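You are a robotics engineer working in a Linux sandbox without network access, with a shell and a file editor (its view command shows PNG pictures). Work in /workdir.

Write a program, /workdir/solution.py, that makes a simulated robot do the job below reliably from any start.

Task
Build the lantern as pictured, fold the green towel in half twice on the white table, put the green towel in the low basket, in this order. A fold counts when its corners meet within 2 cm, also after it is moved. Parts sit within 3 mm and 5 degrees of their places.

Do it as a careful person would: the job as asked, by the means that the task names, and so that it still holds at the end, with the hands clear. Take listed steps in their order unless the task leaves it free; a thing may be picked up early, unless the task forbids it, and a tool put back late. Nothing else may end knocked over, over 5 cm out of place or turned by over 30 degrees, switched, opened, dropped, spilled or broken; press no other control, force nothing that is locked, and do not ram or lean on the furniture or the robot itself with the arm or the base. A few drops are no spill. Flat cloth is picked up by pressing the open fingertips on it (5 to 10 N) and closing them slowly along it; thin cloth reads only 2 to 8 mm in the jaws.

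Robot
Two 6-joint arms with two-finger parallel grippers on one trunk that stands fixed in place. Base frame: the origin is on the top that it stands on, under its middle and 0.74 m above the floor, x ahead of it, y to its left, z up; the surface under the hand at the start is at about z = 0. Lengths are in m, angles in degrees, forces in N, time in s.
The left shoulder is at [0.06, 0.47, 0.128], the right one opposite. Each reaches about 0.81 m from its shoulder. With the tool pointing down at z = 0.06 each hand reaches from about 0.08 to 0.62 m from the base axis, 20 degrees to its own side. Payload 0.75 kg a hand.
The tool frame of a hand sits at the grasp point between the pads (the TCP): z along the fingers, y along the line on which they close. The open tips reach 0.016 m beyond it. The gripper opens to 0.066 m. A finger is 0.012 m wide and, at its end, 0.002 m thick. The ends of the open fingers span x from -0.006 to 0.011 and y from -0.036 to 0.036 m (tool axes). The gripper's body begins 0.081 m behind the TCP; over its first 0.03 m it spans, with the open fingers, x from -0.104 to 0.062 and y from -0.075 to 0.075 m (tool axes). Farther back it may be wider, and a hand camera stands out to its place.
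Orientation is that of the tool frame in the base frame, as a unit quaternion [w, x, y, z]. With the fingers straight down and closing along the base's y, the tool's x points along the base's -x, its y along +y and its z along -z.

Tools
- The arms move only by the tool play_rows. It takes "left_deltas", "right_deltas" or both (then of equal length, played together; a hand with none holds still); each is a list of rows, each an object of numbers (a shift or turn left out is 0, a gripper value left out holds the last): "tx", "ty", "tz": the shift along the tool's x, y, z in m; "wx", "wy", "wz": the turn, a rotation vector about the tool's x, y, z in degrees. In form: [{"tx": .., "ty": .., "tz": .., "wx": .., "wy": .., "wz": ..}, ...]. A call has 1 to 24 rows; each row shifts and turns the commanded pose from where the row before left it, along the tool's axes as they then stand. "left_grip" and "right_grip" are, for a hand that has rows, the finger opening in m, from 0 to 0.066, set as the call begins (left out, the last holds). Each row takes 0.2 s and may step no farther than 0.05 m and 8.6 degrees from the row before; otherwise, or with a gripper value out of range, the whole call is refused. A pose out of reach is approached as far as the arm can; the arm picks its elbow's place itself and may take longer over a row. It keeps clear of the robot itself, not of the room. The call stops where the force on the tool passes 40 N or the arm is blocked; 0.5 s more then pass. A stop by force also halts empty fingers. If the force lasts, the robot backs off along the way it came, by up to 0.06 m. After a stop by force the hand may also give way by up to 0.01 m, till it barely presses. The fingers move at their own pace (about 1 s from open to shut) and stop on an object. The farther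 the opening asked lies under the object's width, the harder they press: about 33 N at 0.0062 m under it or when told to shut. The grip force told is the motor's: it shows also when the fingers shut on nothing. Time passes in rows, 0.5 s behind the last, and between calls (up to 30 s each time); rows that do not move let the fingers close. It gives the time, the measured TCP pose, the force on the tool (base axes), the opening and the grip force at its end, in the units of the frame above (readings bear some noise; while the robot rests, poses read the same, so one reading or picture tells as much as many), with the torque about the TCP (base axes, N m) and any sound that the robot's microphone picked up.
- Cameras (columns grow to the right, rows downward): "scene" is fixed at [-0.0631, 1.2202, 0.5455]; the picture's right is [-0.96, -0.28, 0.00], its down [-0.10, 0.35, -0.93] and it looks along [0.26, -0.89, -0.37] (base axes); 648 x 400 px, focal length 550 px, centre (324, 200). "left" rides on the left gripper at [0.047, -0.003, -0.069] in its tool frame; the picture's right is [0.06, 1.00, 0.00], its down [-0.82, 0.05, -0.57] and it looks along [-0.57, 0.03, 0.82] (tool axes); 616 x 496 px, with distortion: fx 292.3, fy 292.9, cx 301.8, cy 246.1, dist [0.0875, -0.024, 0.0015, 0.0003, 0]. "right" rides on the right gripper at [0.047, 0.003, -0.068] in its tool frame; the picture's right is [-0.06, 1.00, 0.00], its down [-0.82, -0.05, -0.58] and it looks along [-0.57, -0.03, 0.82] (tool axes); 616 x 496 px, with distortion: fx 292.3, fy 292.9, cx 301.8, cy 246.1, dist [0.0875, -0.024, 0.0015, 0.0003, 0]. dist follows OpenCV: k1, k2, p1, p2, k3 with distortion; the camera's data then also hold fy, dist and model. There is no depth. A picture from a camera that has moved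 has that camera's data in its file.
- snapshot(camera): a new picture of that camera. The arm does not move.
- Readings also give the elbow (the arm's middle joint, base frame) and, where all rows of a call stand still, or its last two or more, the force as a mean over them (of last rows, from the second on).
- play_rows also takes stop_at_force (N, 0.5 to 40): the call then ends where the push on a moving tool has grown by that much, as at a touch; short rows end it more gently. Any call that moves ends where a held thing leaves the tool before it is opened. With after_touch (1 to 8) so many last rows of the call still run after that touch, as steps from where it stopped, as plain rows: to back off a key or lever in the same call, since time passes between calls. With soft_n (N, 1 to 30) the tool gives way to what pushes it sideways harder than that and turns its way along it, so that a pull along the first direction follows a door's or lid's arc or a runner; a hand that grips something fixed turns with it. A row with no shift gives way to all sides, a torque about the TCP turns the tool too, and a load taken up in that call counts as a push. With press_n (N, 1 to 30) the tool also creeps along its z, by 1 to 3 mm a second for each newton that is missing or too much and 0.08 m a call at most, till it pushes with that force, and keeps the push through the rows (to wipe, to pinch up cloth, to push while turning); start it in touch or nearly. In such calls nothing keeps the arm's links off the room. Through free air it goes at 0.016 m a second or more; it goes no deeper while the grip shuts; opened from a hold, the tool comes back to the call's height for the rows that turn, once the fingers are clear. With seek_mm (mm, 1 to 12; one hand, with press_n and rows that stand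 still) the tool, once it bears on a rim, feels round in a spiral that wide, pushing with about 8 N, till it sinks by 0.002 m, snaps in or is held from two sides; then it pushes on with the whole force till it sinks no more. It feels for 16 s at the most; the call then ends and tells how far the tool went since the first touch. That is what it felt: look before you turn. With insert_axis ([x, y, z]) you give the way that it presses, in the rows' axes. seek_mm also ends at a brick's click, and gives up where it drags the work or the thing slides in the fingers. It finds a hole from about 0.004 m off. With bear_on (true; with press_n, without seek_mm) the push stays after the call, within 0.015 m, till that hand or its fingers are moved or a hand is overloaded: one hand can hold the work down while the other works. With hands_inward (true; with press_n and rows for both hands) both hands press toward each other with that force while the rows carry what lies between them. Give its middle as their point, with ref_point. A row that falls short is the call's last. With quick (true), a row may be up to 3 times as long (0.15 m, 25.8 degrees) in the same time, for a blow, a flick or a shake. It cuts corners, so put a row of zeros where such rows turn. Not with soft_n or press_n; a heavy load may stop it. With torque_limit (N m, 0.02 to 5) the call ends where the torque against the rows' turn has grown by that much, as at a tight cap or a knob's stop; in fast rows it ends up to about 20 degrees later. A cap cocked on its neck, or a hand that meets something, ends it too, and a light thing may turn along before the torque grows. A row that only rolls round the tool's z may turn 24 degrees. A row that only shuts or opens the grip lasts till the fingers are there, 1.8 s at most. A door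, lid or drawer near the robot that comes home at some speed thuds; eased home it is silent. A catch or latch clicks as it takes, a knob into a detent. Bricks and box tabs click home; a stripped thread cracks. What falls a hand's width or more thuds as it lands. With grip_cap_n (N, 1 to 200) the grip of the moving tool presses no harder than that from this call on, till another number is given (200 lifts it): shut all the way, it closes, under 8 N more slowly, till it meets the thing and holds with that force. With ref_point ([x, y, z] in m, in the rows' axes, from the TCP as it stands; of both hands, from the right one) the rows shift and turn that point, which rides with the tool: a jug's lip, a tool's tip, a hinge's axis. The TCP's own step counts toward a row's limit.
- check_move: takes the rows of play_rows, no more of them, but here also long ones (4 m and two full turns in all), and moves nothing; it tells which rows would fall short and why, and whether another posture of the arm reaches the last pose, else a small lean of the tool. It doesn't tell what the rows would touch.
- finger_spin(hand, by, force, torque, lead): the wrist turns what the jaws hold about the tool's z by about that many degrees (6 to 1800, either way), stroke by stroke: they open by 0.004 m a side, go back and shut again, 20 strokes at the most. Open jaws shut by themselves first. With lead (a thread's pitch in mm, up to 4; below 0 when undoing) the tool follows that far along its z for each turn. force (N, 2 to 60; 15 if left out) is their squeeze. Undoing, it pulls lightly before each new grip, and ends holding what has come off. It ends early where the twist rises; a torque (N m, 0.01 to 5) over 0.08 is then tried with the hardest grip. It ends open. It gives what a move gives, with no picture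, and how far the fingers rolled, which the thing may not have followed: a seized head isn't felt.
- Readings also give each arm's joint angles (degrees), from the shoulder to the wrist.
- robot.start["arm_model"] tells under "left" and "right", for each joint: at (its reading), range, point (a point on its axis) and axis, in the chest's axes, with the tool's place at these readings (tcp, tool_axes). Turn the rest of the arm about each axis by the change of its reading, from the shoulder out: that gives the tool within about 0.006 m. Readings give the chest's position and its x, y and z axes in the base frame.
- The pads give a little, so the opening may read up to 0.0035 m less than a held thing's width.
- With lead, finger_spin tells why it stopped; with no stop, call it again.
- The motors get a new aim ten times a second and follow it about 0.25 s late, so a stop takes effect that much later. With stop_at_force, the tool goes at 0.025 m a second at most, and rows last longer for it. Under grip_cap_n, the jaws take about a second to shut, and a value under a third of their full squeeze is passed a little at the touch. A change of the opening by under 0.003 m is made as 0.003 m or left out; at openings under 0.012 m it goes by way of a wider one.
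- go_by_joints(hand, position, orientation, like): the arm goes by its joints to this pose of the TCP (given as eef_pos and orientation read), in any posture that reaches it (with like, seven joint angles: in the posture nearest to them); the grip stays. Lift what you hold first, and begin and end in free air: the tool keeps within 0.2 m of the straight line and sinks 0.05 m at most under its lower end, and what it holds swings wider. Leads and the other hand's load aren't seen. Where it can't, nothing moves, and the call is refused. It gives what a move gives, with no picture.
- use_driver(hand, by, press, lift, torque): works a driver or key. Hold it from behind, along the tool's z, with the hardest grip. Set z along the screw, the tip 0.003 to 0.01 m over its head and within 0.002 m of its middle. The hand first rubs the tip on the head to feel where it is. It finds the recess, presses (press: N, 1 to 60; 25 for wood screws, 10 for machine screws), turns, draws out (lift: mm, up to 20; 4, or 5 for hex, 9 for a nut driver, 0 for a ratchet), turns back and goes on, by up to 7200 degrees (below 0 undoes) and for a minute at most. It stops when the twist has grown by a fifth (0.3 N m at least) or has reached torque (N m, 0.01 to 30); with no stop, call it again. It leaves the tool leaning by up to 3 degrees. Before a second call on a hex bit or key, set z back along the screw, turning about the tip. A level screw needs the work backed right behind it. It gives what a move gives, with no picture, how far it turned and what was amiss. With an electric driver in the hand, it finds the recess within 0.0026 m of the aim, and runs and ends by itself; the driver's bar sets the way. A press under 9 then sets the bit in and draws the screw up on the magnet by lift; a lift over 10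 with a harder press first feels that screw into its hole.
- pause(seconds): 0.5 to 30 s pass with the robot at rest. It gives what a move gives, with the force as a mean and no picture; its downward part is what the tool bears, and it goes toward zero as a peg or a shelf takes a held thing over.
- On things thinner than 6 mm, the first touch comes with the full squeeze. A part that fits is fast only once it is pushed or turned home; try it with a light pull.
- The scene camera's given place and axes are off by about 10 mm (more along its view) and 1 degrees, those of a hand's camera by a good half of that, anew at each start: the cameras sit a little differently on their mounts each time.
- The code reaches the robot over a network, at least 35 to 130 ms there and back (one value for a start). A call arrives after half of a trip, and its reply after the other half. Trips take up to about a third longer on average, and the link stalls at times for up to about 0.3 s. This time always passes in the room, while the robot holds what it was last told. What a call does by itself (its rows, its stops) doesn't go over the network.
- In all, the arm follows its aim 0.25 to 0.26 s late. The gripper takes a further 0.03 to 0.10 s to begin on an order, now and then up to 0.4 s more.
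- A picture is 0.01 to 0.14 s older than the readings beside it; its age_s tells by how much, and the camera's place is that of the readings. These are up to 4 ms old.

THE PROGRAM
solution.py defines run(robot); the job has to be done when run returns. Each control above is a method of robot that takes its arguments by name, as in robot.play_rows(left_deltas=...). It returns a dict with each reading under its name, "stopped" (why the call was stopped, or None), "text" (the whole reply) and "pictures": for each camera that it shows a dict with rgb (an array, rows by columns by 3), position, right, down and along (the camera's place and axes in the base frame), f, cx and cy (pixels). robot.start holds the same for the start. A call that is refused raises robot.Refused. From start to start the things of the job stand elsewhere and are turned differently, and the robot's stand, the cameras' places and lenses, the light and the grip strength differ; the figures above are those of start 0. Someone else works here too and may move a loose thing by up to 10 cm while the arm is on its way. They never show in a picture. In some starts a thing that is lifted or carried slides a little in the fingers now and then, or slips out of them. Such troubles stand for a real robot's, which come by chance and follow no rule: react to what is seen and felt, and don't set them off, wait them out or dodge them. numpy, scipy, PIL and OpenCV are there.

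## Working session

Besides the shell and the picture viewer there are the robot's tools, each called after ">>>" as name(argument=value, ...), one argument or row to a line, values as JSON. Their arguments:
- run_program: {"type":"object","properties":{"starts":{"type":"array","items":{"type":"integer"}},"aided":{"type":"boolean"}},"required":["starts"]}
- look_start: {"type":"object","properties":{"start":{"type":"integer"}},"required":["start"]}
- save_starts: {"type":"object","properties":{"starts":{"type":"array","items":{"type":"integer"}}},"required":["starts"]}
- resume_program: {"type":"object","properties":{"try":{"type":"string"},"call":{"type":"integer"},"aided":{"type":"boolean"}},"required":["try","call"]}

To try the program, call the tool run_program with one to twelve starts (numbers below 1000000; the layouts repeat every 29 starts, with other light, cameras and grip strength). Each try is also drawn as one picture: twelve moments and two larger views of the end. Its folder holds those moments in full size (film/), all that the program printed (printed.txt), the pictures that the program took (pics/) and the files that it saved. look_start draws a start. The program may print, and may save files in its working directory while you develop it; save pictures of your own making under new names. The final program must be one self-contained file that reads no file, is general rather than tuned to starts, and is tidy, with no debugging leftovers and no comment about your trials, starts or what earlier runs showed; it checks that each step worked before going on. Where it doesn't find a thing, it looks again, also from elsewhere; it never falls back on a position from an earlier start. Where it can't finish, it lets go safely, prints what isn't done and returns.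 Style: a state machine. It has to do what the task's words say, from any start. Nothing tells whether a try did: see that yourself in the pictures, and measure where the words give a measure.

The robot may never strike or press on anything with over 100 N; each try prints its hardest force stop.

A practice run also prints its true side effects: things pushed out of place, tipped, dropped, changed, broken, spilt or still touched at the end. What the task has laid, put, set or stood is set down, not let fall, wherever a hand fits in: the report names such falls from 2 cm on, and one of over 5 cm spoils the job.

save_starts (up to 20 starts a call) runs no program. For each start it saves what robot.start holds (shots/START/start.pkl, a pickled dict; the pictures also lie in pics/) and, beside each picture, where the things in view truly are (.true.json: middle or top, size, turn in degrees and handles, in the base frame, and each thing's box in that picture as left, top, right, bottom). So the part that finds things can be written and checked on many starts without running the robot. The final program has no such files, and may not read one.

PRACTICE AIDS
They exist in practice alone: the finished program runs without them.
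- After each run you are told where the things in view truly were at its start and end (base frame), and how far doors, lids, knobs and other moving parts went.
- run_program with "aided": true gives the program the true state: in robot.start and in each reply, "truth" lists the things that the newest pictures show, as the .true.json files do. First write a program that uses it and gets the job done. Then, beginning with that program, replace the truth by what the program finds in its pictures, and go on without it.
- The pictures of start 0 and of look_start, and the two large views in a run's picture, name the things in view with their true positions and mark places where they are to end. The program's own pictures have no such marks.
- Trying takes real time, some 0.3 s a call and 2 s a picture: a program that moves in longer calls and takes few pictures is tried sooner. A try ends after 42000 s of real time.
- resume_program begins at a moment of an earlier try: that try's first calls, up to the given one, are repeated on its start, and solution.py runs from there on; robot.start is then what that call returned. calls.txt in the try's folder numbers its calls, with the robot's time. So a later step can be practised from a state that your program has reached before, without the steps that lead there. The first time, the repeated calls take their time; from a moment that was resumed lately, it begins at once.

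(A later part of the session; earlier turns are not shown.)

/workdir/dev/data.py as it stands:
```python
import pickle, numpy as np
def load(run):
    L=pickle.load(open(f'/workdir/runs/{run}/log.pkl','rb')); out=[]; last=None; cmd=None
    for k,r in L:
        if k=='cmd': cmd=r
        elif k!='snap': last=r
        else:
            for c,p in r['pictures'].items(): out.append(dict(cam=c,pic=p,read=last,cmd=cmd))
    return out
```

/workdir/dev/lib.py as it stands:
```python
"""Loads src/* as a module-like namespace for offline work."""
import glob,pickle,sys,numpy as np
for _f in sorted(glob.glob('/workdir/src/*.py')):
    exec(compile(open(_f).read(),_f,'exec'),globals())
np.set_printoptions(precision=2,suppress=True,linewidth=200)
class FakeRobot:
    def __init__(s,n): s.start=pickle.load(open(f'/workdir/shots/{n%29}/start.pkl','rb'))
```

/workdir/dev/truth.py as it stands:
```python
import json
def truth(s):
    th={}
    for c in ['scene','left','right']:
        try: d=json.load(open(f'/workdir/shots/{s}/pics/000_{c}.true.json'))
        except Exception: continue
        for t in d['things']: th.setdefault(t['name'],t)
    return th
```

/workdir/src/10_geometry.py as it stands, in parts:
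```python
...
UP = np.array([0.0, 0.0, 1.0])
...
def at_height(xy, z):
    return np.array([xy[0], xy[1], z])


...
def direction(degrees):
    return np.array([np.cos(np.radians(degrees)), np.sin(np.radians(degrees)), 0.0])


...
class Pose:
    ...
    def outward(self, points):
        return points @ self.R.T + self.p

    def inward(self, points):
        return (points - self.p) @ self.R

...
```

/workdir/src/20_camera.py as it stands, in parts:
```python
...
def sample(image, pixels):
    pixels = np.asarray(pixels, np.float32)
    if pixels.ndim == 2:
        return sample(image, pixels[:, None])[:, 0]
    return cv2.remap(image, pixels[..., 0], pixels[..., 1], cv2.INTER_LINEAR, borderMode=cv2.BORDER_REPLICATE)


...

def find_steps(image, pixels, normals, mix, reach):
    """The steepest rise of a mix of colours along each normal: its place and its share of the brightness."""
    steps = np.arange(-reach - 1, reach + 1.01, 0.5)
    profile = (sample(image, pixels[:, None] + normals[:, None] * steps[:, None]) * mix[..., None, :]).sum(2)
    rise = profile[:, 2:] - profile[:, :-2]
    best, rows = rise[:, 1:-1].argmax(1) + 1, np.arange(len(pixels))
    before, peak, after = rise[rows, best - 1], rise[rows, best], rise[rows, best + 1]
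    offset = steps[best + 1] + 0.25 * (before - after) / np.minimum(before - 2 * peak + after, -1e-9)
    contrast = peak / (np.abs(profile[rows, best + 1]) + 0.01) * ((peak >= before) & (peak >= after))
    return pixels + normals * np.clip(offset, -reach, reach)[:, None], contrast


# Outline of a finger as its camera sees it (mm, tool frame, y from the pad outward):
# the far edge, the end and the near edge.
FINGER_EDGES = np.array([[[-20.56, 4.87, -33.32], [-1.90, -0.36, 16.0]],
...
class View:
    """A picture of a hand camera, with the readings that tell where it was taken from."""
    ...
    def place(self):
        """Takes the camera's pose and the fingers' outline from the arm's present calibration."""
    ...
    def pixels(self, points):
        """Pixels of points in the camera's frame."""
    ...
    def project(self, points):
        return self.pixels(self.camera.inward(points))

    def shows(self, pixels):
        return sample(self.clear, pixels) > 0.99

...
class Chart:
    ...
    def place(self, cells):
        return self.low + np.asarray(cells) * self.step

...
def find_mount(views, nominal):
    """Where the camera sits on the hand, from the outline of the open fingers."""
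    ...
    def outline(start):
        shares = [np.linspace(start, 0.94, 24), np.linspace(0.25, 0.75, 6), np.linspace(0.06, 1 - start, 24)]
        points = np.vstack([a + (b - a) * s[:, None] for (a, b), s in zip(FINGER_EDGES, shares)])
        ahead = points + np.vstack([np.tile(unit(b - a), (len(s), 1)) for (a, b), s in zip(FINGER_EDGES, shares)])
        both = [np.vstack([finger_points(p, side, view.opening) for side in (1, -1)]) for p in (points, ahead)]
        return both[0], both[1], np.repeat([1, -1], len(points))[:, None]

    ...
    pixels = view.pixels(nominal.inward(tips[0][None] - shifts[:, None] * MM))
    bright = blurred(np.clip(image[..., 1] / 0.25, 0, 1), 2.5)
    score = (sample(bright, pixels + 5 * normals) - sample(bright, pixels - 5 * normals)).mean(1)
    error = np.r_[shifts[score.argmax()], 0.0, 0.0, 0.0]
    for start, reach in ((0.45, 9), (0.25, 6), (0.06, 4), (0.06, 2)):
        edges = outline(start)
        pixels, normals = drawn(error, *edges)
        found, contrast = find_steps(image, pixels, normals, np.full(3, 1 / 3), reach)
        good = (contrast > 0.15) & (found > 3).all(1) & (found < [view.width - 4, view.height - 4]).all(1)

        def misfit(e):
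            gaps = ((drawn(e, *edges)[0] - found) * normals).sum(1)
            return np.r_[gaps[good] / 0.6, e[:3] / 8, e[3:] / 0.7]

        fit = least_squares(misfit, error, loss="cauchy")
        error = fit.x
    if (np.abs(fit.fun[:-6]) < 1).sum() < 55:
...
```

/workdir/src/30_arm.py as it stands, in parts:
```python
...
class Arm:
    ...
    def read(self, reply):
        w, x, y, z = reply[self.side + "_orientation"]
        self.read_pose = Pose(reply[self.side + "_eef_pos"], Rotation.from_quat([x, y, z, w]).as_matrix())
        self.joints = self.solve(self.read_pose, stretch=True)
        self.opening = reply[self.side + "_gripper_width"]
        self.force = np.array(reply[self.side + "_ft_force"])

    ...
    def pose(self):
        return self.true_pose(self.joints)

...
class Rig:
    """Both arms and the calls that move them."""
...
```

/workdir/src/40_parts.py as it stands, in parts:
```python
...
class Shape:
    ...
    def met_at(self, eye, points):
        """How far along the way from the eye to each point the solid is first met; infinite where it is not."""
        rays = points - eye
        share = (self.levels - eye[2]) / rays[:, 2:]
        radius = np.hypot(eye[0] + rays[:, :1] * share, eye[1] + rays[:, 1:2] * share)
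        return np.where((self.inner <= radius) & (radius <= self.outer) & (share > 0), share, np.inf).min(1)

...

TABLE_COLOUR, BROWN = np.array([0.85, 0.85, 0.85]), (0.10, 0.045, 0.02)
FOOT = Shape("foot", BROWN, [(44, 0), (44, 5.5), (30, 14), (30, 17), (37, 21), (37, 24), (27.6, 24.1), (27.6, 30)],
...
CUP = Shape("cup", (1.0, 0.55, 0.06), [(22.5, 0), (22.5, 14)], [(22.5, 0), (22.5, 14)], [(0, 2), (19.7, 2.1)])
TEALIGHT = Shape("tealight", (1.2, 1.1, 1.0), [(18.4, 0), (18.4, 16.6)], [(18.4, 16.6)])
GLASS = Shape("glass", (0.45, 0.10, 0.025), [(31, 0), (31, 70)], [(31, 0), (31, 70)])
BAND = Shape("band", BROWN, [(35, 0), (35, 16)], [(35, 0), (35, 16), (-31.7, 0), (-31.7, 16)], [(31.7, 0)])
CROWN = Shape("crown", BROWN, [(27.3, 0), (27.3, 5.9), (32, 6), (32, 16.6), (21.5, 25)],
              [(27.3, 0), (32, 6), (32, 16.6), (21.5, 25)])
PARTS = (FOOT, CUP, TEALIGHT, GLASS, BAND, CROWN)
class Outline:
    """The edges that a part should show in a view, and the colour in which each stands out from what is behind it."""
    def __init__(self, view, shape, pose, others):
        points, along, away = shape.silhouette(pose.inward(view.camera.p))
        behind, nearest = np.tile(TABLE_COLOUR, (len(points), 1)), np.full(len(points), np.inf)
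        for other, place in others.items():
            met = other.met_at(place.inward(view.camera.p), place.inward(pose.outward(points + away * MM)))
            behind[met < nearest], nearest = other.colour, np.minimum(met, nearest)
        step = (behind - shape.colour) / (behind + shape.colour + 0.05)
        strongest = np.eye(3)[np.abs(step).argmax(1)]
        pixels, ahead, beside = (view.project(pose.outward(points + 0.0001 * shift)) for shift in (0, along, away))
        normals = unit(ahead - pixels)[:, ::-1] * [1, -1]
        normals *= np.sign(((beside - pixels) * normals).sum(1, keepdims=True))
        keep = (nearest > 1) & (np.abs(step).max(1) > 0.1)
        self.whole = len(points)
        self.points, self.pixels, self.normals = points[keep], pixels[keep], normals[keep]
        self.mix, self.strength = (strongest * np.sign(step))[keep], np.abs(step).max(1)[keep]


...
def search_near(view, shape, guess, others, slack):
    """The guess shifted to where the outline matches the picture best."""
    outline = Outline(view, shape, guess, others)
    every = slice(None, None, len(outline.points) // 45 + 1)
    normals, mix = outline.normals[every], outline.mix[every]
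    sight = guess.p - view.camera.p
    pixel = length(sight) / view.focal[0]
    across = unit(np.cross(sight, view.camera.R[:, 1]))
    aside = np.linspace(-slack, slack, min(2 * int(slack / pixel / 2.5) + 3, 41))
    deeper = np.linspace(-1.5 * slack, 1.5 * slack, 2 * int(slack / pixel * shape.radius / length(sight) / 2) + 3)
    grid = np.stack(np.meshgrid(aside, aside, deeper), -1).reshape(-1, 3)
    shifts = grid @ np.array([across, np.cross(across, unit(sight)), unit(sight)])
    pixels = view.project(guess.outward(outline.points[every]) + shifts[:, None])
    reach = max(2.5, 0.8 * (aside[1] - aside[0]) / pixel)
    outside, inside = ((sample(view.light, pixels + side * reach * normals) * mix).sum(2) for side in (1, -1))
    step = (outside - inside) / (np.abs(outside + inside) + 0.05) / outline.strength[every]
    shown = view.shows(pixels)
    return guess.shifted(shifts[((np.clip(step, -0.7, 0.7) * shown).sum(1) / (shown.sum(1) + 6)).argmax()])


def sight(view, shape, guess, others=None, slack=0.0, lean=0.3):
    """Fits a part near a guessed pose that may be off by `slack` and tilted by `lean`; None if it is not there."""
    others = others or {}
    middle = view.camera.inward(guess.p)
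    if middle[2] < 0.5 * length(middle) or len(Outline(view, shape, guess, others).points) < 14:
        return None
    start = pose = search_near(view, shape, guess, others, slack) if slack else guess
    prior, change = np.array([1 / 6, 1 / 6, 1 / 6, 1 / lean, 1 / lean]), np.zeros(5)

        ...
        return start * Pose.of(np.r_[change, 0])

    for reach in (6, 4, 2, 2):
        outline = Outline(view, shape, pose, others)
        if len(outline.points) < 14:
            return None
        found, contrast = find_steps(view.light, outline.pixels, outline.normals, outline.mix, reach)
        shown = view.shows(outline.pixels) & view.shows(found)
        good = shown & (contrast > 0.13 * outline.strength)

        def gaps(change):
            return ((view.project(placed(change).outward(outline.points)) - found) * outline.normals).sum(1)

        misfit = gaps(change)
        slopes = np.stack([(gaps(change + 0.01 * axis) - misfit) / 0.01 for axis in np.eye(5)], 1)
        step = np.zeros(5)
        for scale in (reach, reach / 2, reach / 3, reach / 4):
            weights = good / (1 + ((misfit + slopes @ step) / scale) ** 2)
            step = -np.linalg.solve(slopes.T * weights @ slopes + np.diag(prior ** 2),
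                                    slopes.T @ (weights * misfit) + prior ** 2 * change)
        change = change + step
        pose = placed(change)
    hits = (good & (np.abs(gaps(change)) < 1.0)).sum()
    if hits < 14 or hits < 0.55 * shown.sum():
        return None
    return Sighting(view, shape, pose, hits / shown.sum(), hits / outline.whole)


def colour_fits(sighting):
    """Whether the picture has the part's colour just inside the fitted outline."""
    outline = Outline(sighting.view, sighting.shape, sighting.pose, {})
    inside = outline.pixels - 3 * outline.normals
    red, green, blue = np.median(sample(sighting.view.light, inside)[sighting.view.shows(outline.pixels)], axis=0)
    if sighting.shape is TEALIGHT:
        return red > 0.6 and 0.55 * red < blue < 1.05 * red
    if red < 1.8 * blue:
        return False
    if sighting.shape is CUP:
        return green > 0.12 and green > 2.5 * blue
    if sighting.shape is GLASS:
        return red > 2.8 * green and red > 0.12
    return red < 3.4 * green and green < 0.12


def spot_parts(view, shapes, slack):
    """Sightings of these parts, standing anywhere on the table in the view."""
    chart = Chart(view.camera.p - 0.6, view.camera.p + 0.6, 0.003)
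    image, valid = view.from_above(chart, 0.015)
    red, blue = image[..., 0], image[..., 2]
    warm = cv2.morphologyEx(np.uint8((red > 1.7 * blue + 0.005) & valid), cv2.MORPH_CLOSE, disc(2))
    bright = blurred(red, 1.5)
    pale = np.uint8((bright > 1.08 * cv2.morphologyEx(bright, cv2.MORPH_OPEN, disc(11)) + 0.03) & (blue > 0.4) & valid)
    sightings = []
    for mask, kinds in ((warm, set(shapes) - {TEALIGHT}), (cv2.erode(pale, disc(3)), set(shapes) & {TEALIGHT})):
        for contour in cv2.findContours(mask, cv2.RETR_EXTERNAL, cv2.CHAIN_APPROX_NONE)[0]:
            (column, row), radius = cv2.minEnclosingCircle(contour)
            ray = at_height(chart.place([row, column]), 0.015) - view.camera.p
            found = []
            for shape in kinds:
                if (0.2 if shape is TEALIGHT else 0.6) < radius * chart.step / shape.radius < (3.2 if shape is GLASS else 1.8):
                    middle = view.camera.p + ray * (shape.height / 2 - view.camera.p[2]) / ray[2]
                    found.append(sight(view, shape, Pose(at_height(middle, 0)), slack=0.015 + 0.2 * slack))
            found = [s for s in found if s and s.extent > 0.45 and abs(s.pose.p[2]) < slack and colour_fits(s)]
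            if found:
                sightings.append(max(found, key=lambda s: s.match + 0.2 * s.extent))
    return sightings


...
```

```bash
cd /workdir && cat >> dev/lib.py <<'E'
def rgb8(v,gain=0.8): return np.ascontiguousarray((np.clip(v.light*gain,0,1)**(1/2.2)*255).astype(np.uint8)[...,::-1])
def overlay(v,items,others=None,zoom=3,size=None):
    """items: [(shape,pose)] -> rotated crop round the first"""
    im=cv2.resize(rgb8(v),None,fx=zoom,fy=zoom,interpolation=cv2.INTER_CUBIC); box=None
    for sh,p in items:
        o=Outline(v,sh,p,{k:q for k,q in (others or {}).items() if k is not sh}); ok=v.shows(o.pixels)
        for q,k in zip(o.pixels,ok): cv2.circle(im,tuple(np.int32((q+0.5)*zoom*8-4)),8,(0,255,0) if k else (255,0,0),-1,cv2.LINE_AA,3)
        if box is None: box=(o.pixels.min(0)+o.pixels.max(0))/2; half=size or max(60,int(np.ptp(o.pixels,axis=0).max()*0.65))
    c=cv2.getRectSubPix(im,(2*half*zoom,2*half*zoom),tuple(map(float,box*zoom)))
    return cv2.resize(cv2.rotate(c,cv2.ROTATE_180),(400,400),interpolation=cv2.INTER_AREA)
def tiles(ims,cols=4,name='/workdir/out/m.png'):
    ims=list(ims); ims+=[np.zeros_like(ims[0])]*(-len(ims)%cols)
    cv2.imwrite(name,np.vstack([np.hstack(ims[i:i+cols]) for i in range(0,len(ims),cols)]))
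E
cat > dev/t_p2.py <<'E'
import sys; sys.path.insert(0,'dev')
from lib import *
from data import load
from truth import truth
run='006_start13'; T=truth(13)
rig=Rig(FakeRobot(13)); D=load(run); V=[]; a=rig.left
for d in D:
    if d['cam']=='left' and d['read'] is not None:
        a.read(d['read'])
        if a.opening>0.06: V.append(View(d['pic'],a))
a.mount=find_mount(V,a.mount); a.errors=np.array([-1.84,0.15,-0.09,3.29,-1.16,-1.79,0.51,-0.93,1.85]); ims=[]
for v in V: v.place()
for sh in (GLASS,BAND,CROWN):
    L=[]
    for i,v in enumerate(V):
        g=Pose(at_height(T['lantern '+sh.name]['centre'],0)); s=sight(v,sh,g,slack=0.01)
        if s:
            o=Outline(v,sh,s.pose,{}); c=np.median(sample(v.light,o.pixels-3*o.normals)[v.shows(o.pixels)],0)
            L.append((s.extent,i,s,c))
    L.sort(key=lambda x:-x[0])
    for e,i,s,c in L[:40:4]: print(sh.name,i,'%.2f %.2f'%(s.match,e),(s.pose.p-g.p)*1e3,c*100,colour_fits(s))
    ims+=[overlay(s.view,[(sh,s.pose)]) for e,i,s,c in L[:16:4]]
tiles(ims)
E
python3 dev/t_p2.py
```

```text
glass 27 0.99 0.99 [ 2.69 -4.42 -2.02] [29.91 14.58  8.6 ] False
glass 48 0.98 0.98 [ 2.61 -4.74 -1.9 ] [29.8  13.59  7.7 ] False
glass 49 0.97 0.97 [ 3.24 -4.81 -1.78] [30.02 13.95  7.82] False
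glass 20 0.97 0.97 [ 3.82 -4.81 -2.01] [26.37 12.04  6.71] False
glass 47 0.96 0.96 [ 3.04 -4.44 -1.65] [30.5  13.85  8.26] False
glass 28 0.93 0.93 [ 3.56 -3.77 -1.66] [28.53 13.01  7.13] False
glass 43 0.89 0.89 [ 2.6  -3.33 -2.48] [31.72 13.49  6.81] False
glass 18 0.85 0.85 [ 2.23 -6.23 -2.08] [29.07 12.45  7.61] False
glass 22 0.82 0.82 [ 2.62 -4.08 -2.31] [29.57 12.98  6.91] False
glass 21 1.00 0.74 [-0.13 -4.25 -0.9 ] [50.2  39.42 32.58] False
band 24 1.00 1.00 [ 2.92 -3.05 -2.13] [7.39 4.79 2.82] True
band 37 1.00 1.00 [ 2.81 -2.55 -1.14] [6.9  3.89 1.82] True
band 38 0.99 0.99 [ 3.28 -3.44 -1.66] [6.22 3.54 1.68] True
band 15 0.97 0.97 [ 2.09 -4.72 -1.82] [8.01 4.8  2.64] True
band 32 0.93 0.93 [ 2.71 -3.57 -1.74] [6.45 3.58 1.62] True
band 4 0.99 0.90 [ 1.89 -4.39 -1.24] [6.06 3.05 1.14] True
band 30 1.00 0.85 [ 4.46 -2.29  0.  ] [6.5  3.65 1.54] True
band 21 0.87 0.80 [ 1.54 -3.74 -1.77] [7.62 4.12 1.78] True
band 49 1.00 0.63 [ 2.96 -3.79 -0.7 ] [6.57 3.53 1.54] True
band 45 1.00 0.62 [ 3.09 -3.55 -0.68] [6.81 3.84 1.78] True
crown 34 1.00 1.00 [ 2.33 -0.37 -0.45] [5.9  2.84 0.86] True
crown 22 0.85 0.85 [ 1.77 -1.08  0.11] [5.05 2.32 0.67] True
crown 53 0.83 0.62 [ 1.79 -1.08 -0.27] [9.78 5.89 3.11] True
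crown 55 0.84 0.60 [ 1.64 -1.3  -0.6 ] [10.42  6.26  3.55] True
crown 45 0.81 0.58 [ 2.07 -1.35 -0.74] [10.43  6.17  3.52] True
crown 46 0.77 0.55 [ 1.97 -1.51 -0.37] [10.07  5.96  3.24] True
crown 48 0.75 0.53 [ 1.58 -0.74 -0.31] [9.7  5.69 3.1 ] True
crown 1 0.71 0.39 [9.11 1.68 2.07] [13.79 13.03 11.54] False
crown 8 0.69 0.29 [ 6.45  0.74 -1.26] [10.45  9.74  8.85] False
```

View /workdir/out/m.png

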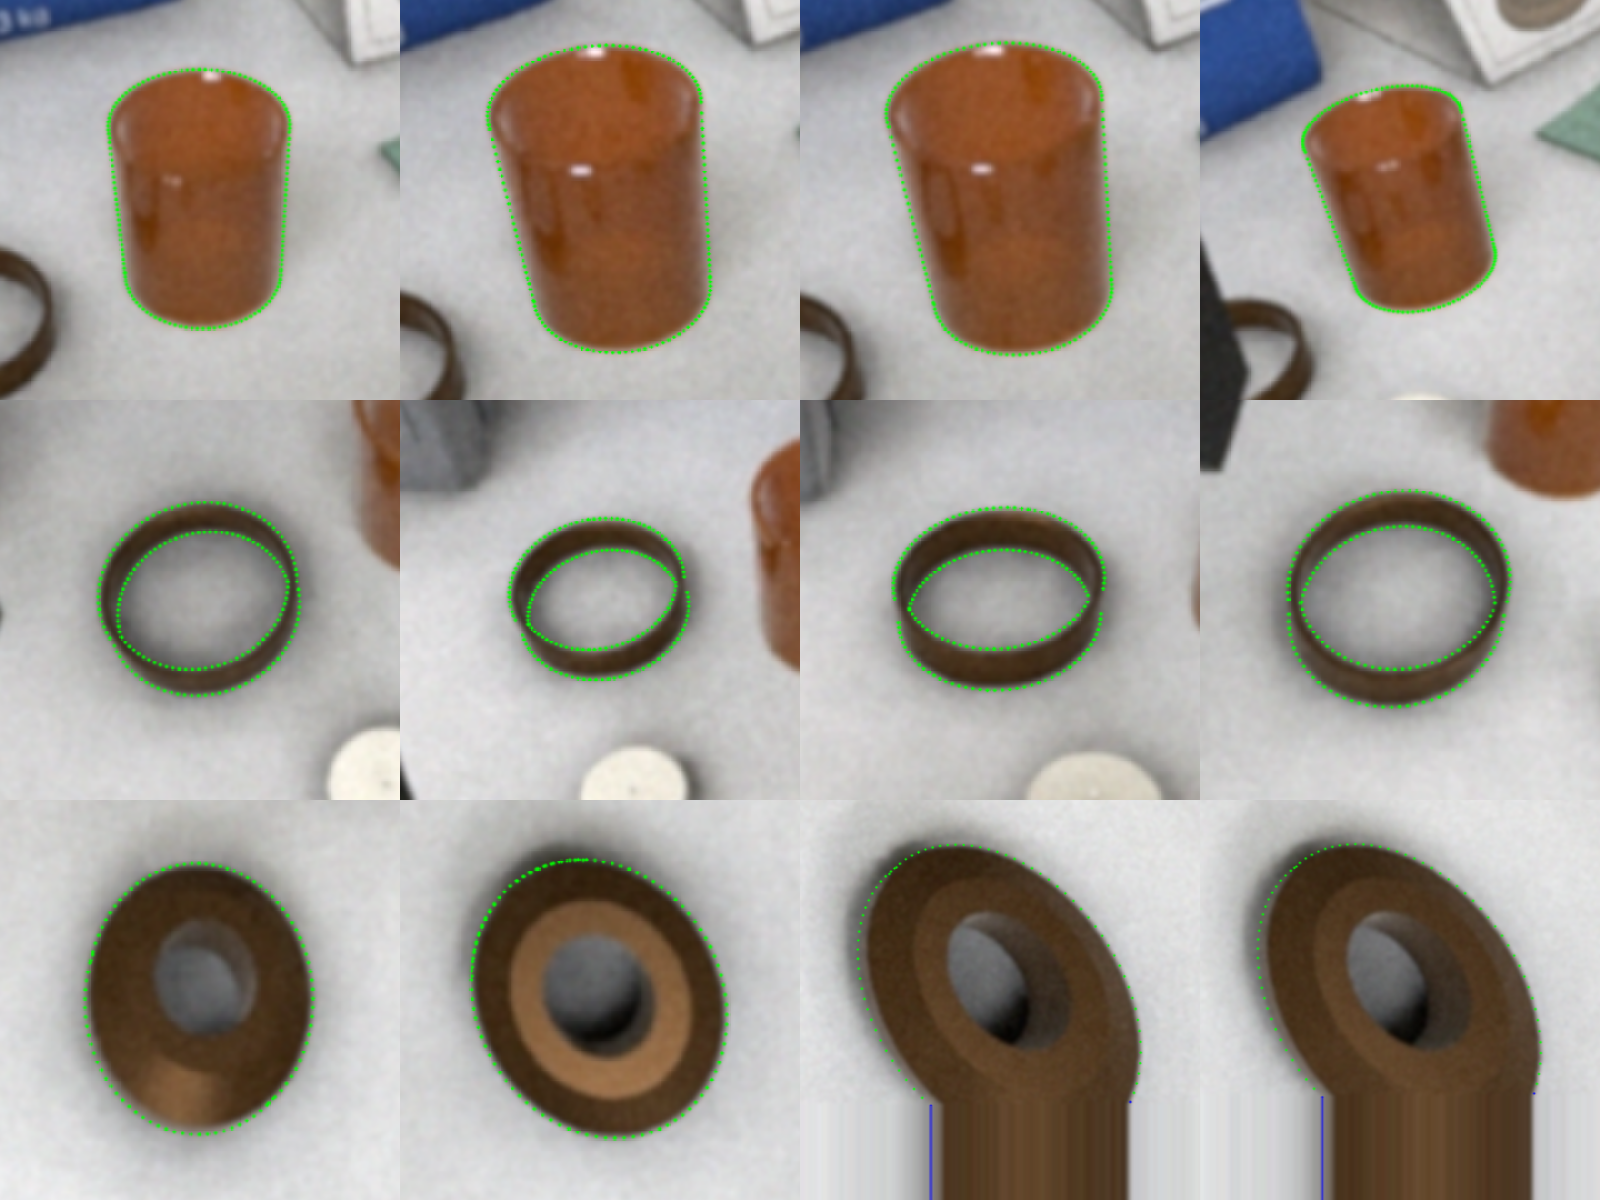

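```bash
cd /workdir && python3 - <<'E'
s=open('src/20_camera.py').read()
old=s[s.index('def find_steps'):s.index('# Outline of a finger')]
new='''def find_steps(image, pixels, normals, mix, reach):
    """The clearest rise of a mix of colours along each normal: its place, and its slope against the darker side."""
    steps = np.arange(-reach - 2.5, reach + 2.51, 0.5)
    profile = (sample(image, pixels[:, None] + normals[:, None] * steps[:, None]) * mix[..., None, :]).sum(2)
    rise = profile[:, 5:-3] - profile[:, 3:-5]
    before, peak, after = rise[:, :-2], rise[:, 1:-1], rise[:, 2:]
    darker = np.minimum(np.abs(profile[:, :-10]), np.abs(profile[:, 10:]))
    contrast = peak / (darker + 0.02) * ((peak >= before) & (peak >= after))
    offset = steps[5:-5] + 0.25 * (before - after) / np.minimum(before - 2 * peak + after, -1e-9)
    best = np.arange(len(pixels)), contrast.argmax(1)
    return pixels + normals * np.clip(offset[best], -reach, reach)[:, None], contrast[best]


'''
s=s.replace(old,new).replace("good = (contrast > 0.15)","good = (contrast > 0.4)")
open('src/20_camera.py','w').write(s)
s=open('src/40_parts.py').read()
s=s.replace("step = (behind - shape.colour) / (behind + shape.colour + 0.05)","step = (behind - shape.colour) / (np.minimum(behind, shape.colour) + 0.06)")
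s=s.replace("(np.abs(step).max(1) > 0.1)","(np.abs(step).max(1) > 0.3)")
s=s.replace("step = (outside - inside) / (np.abs(outside + inside) + 0.05) / outline.strength[every]","step = np.log((np.abs(outside) + 0.04) / (np.abs(inside) + 0.04)) * mix.sum(1) / np.log1p(outline.strength[every])")
s=s.replace("contrast > 0.13 * outline.strength","contrast > 0.05 * outline.strength")
s=s.replace('(0.45, 0.10, 0.025)','(0.32, 0.12, 0.06)').replace("(0.10, 0.045, 0.02)","(0.08, 0.04, 0.02)")
s=s.replace("[(27.3, 0), (32, 6), (32, 16.6), (21.5, 25)])","[(27.3, 0), (32, 6), (32, 16.6), (21.5, 25)], [(13, 0)])")
old=s[s.index('def colour_fits'):s.index('def spot_parts')]
new='''def is_warm(light):
    return light[..., 0] > 1.6 * light[..., 2] + 0.004


def colour_fits(sighting):
    """Whether the picture has the part's colour where the fitted part is, and not where it is open."""
    view, shape, pose = sighting.view, sighting.shape, sighting.pose
    points = np.array([direction(angle) * share * shape.radius + UP * shape.height * 0.8
                       for share in np.linspace(0.1, 0.95, 12) for angle in range(0, 360, 20)])
    pixels = view.project(pose.outward(points))
    shown = view.shows(pixels)
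    solid = np.isfinite(shape.met_at(pose.inward(view.camera.p), points))[shown]
    light = sample(view.light, pixels)[shown]
    if solid.sum() < 12:
        return False
    red, green, blue = np.median(light[solid], axis=0)
    if shape is TEALIGHT:
        return red > 0.6 and 0.55 * red < blue < red and np.std(light[:, 1]) < 0.12 * green
    if np.mean(is_warm(light) == solid) < 0.8:
        return False
    if shape is CUP:
        return green > 0.15 and green > 3 * blue and red < 2.4 * green
    if shape is GLASS:
        return red > 0.13 and red > 2.3 * green
    return green < 0.13


'''
s=s.replace(old,new).replace("np.uint8((red > 1.7 * blue + 0.005) & valid)","np.uint8(is_warm(image) & valid)")
s=s.replace("hits < 0.55 * shown.sum()","hits < least * shown.sum()").replace("slack=0.0, lean=0.3):","slack=0.0, lean=0.3, least=0.6):").replace("slack=0.015 + 0.2 * slack))","slack=0.015 + 0.2 * slack, least=0.72))")
open('src/40_parts.py','w').write(s)
E
for r in 13 42 71; do python3 dev/t_parts.py 006_start$r 12 | cut -c1-220 > out/o$r.txt; done; cat out/o13.txt; tail -n 9 out/o42.txt out/o71.txt; head -qn2 out/o42.txt out/o71.txt
```

```text
left 12 [-4.18  1.14  5.16] [0.39 0.15 0.62] 0.2669556140899658
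right 12 [ 7.65 -0.17 -6.81] [-0.19 -0.66  0.15] 0.1292123794555664
0 l ba(-8,-3,-14|0.93,0.82) gl(-8,-3,-8|0.79,0.49) fo(-10,-3,0|1.00,1.00) te(-9,-4,-7|1.00,1.00)
1 l ba(-9,-12,-4|0.87,0.87) fo(-9,-9,12|1.00,1.00) te(-9,-11,1|1.00,1.00)
2 l ba(-2,-21,13|0.84,0.84) gl(0,-31,9|0.76,0.61) cu(-1,-19,8|0.91,0.91) fo(-4,-13,25|1.00,1.00) te(-3,-17,17|1.00,1.00)
3 l fo(-5,-6,14|0.95,0.87) te(-6,-6,7|1.00,1.00)
4 l ba(-2,-12,4|0.75,0.68) fo(-2,-9,16|0.99,0.80) te(-1,-12,7|1.00,1.00)
5 l fo(-8,-9,9|1.00,1.00) cr(-7,-9,11|0.75,0.68) te(-7,-10,-1|1.00,1.00)
6 l te(-8,-3,7|1.00,1.00)
7 l ba(-5,-10,0|0.76,0.47) fo(-4,-9,13|0.99,0.99) te(-3,-12,1|1.00,0.79)
8 l fo(3,-12,28|0.90,0.90) te(4,-16,20|1.00,1.00)
9 l fo(-4,-7,14|0.97,0.97) te(-5,-8,3|1.00,1.00)
10 l ba(-13,-14,-12|0.97,0.97) fo(-18,-10,3|1.00,1.00) cr(-16,-9,5|0.95,0.95) te(-14,-12,-6|1.00,1.00)
11 l fo(2,-6,26|0.93,0.75) te(1,-11,16|1.00,1.00)
12 r fo(-7,14,9|1.00,1.00)
13 r gl(-1,20,7|0.81,0.50) fo(-6,16,13|1.00,1.00) te(4,33,2|1.00,1.00)
14 r ba(0,16,9|0.86,0.86) fo(-6,12,9|1.00,1.00)
15 r fo(-8,14,8|0.99,0.99)
16 r fo(-2,12,15|1.00,1.00)
17 r fo(4,10,17|1.00,1.00)
18 r fo(-1,18,18|1.00,1.00) te(12,55,-1|0.99,0.99)
19 r fo(-7,13,7|0.99,0.99)
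20 r fo(-1,12,22|1.00,1.00)
21 r fo(-7,16,11|0.98,0.98)
22 r fo(1,12,16|1.00,1.00)
23 r fo(-3,13,13|0.98,0.94)
11.378716468811035
50 50
0.6109490394592285 [-1.85  0.21 -0.04  3.31 -1.23 -1.87 -0.05 -0.5   1.11] [-0.25  0.19  0.12 -1.41  2.23 -0.51 -0.67 -0.2   0.44] 0.052608192990803576
res [0.18 0.15 0.05 0.43] [0.44 0.33 0.11 1.16]
foot [ 0.58 -2.45  0.  ]
cup [ 2.25 -2.6   0.  ]
tealight [ 1.92 -2.91  0.  ]
glass [ 0.31 -3.99  0.  ]
band [ 1.71 -4.08  0.  ]
crown [ 1.24 -1.97  0.  ]
==> out/o42.txt <==
51 51
0.8394775390625 [-2.23  0.05  0.2   3.36 -1.44 -1.85  1.54 -0.52  1.52] [-0.11  0.17  0.24 -1.43  2.34 -0.23 -0.66  0.01  0.32] -0.00563138024949377
res [0.22 0.25 0.04 0.43] [0.53 0.45 0.16 1.19]
foot [-1.4  -2.84  0.  ]
cup [ 2.   -2.74  0.  ]
tealight [ 0.43 -3.68  0.  ]
glass [-1.09 -5.7   0.  ]
band [ 0.24 -6.01  0.  ]
crown [-0.08 -1.9   0.  ]

==> out/o71.txt <==
56 54
0.7739896774291992 [-2.25  0.09  0.15  3.24 -1.38 -1.64  0.44 -1.16  0.68] [-0.09  0.13  0.27 -1.32  2.36 -0.28 -0.33  0.1   0.44] -0.010764592027038292
res [0.17 0.12 0.05 0.36] [0.51 0.35 0.11 0.96]
foot [-2.72 -3.19  0.  ]
cup [ 1.14 -3.18  0.  ]
tealight [-0.31 -4.57  0.  ]
glass [-2.23 -7.13  0.  ]
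band [-0.5  -6.68  0.  ]
crown [-1.32 -1.81  0.  ]
left 12 [-10.24   1.12   2.2 ] [-0.32 -0.34 -0.4 ] 0.21996068954467773
right 12 [-1.54  2.46  3.37] [ 0.22 -0.41  0.62] 0.15276122093200684
left 12 [  6.79  -0.72 -10.34] [-0.74  0.28  0.31] 0.19775056838989258
right 12 [ 4.02  0.82 -6.92] [0.69 0.18 0.22] 0.10939550399780273
```

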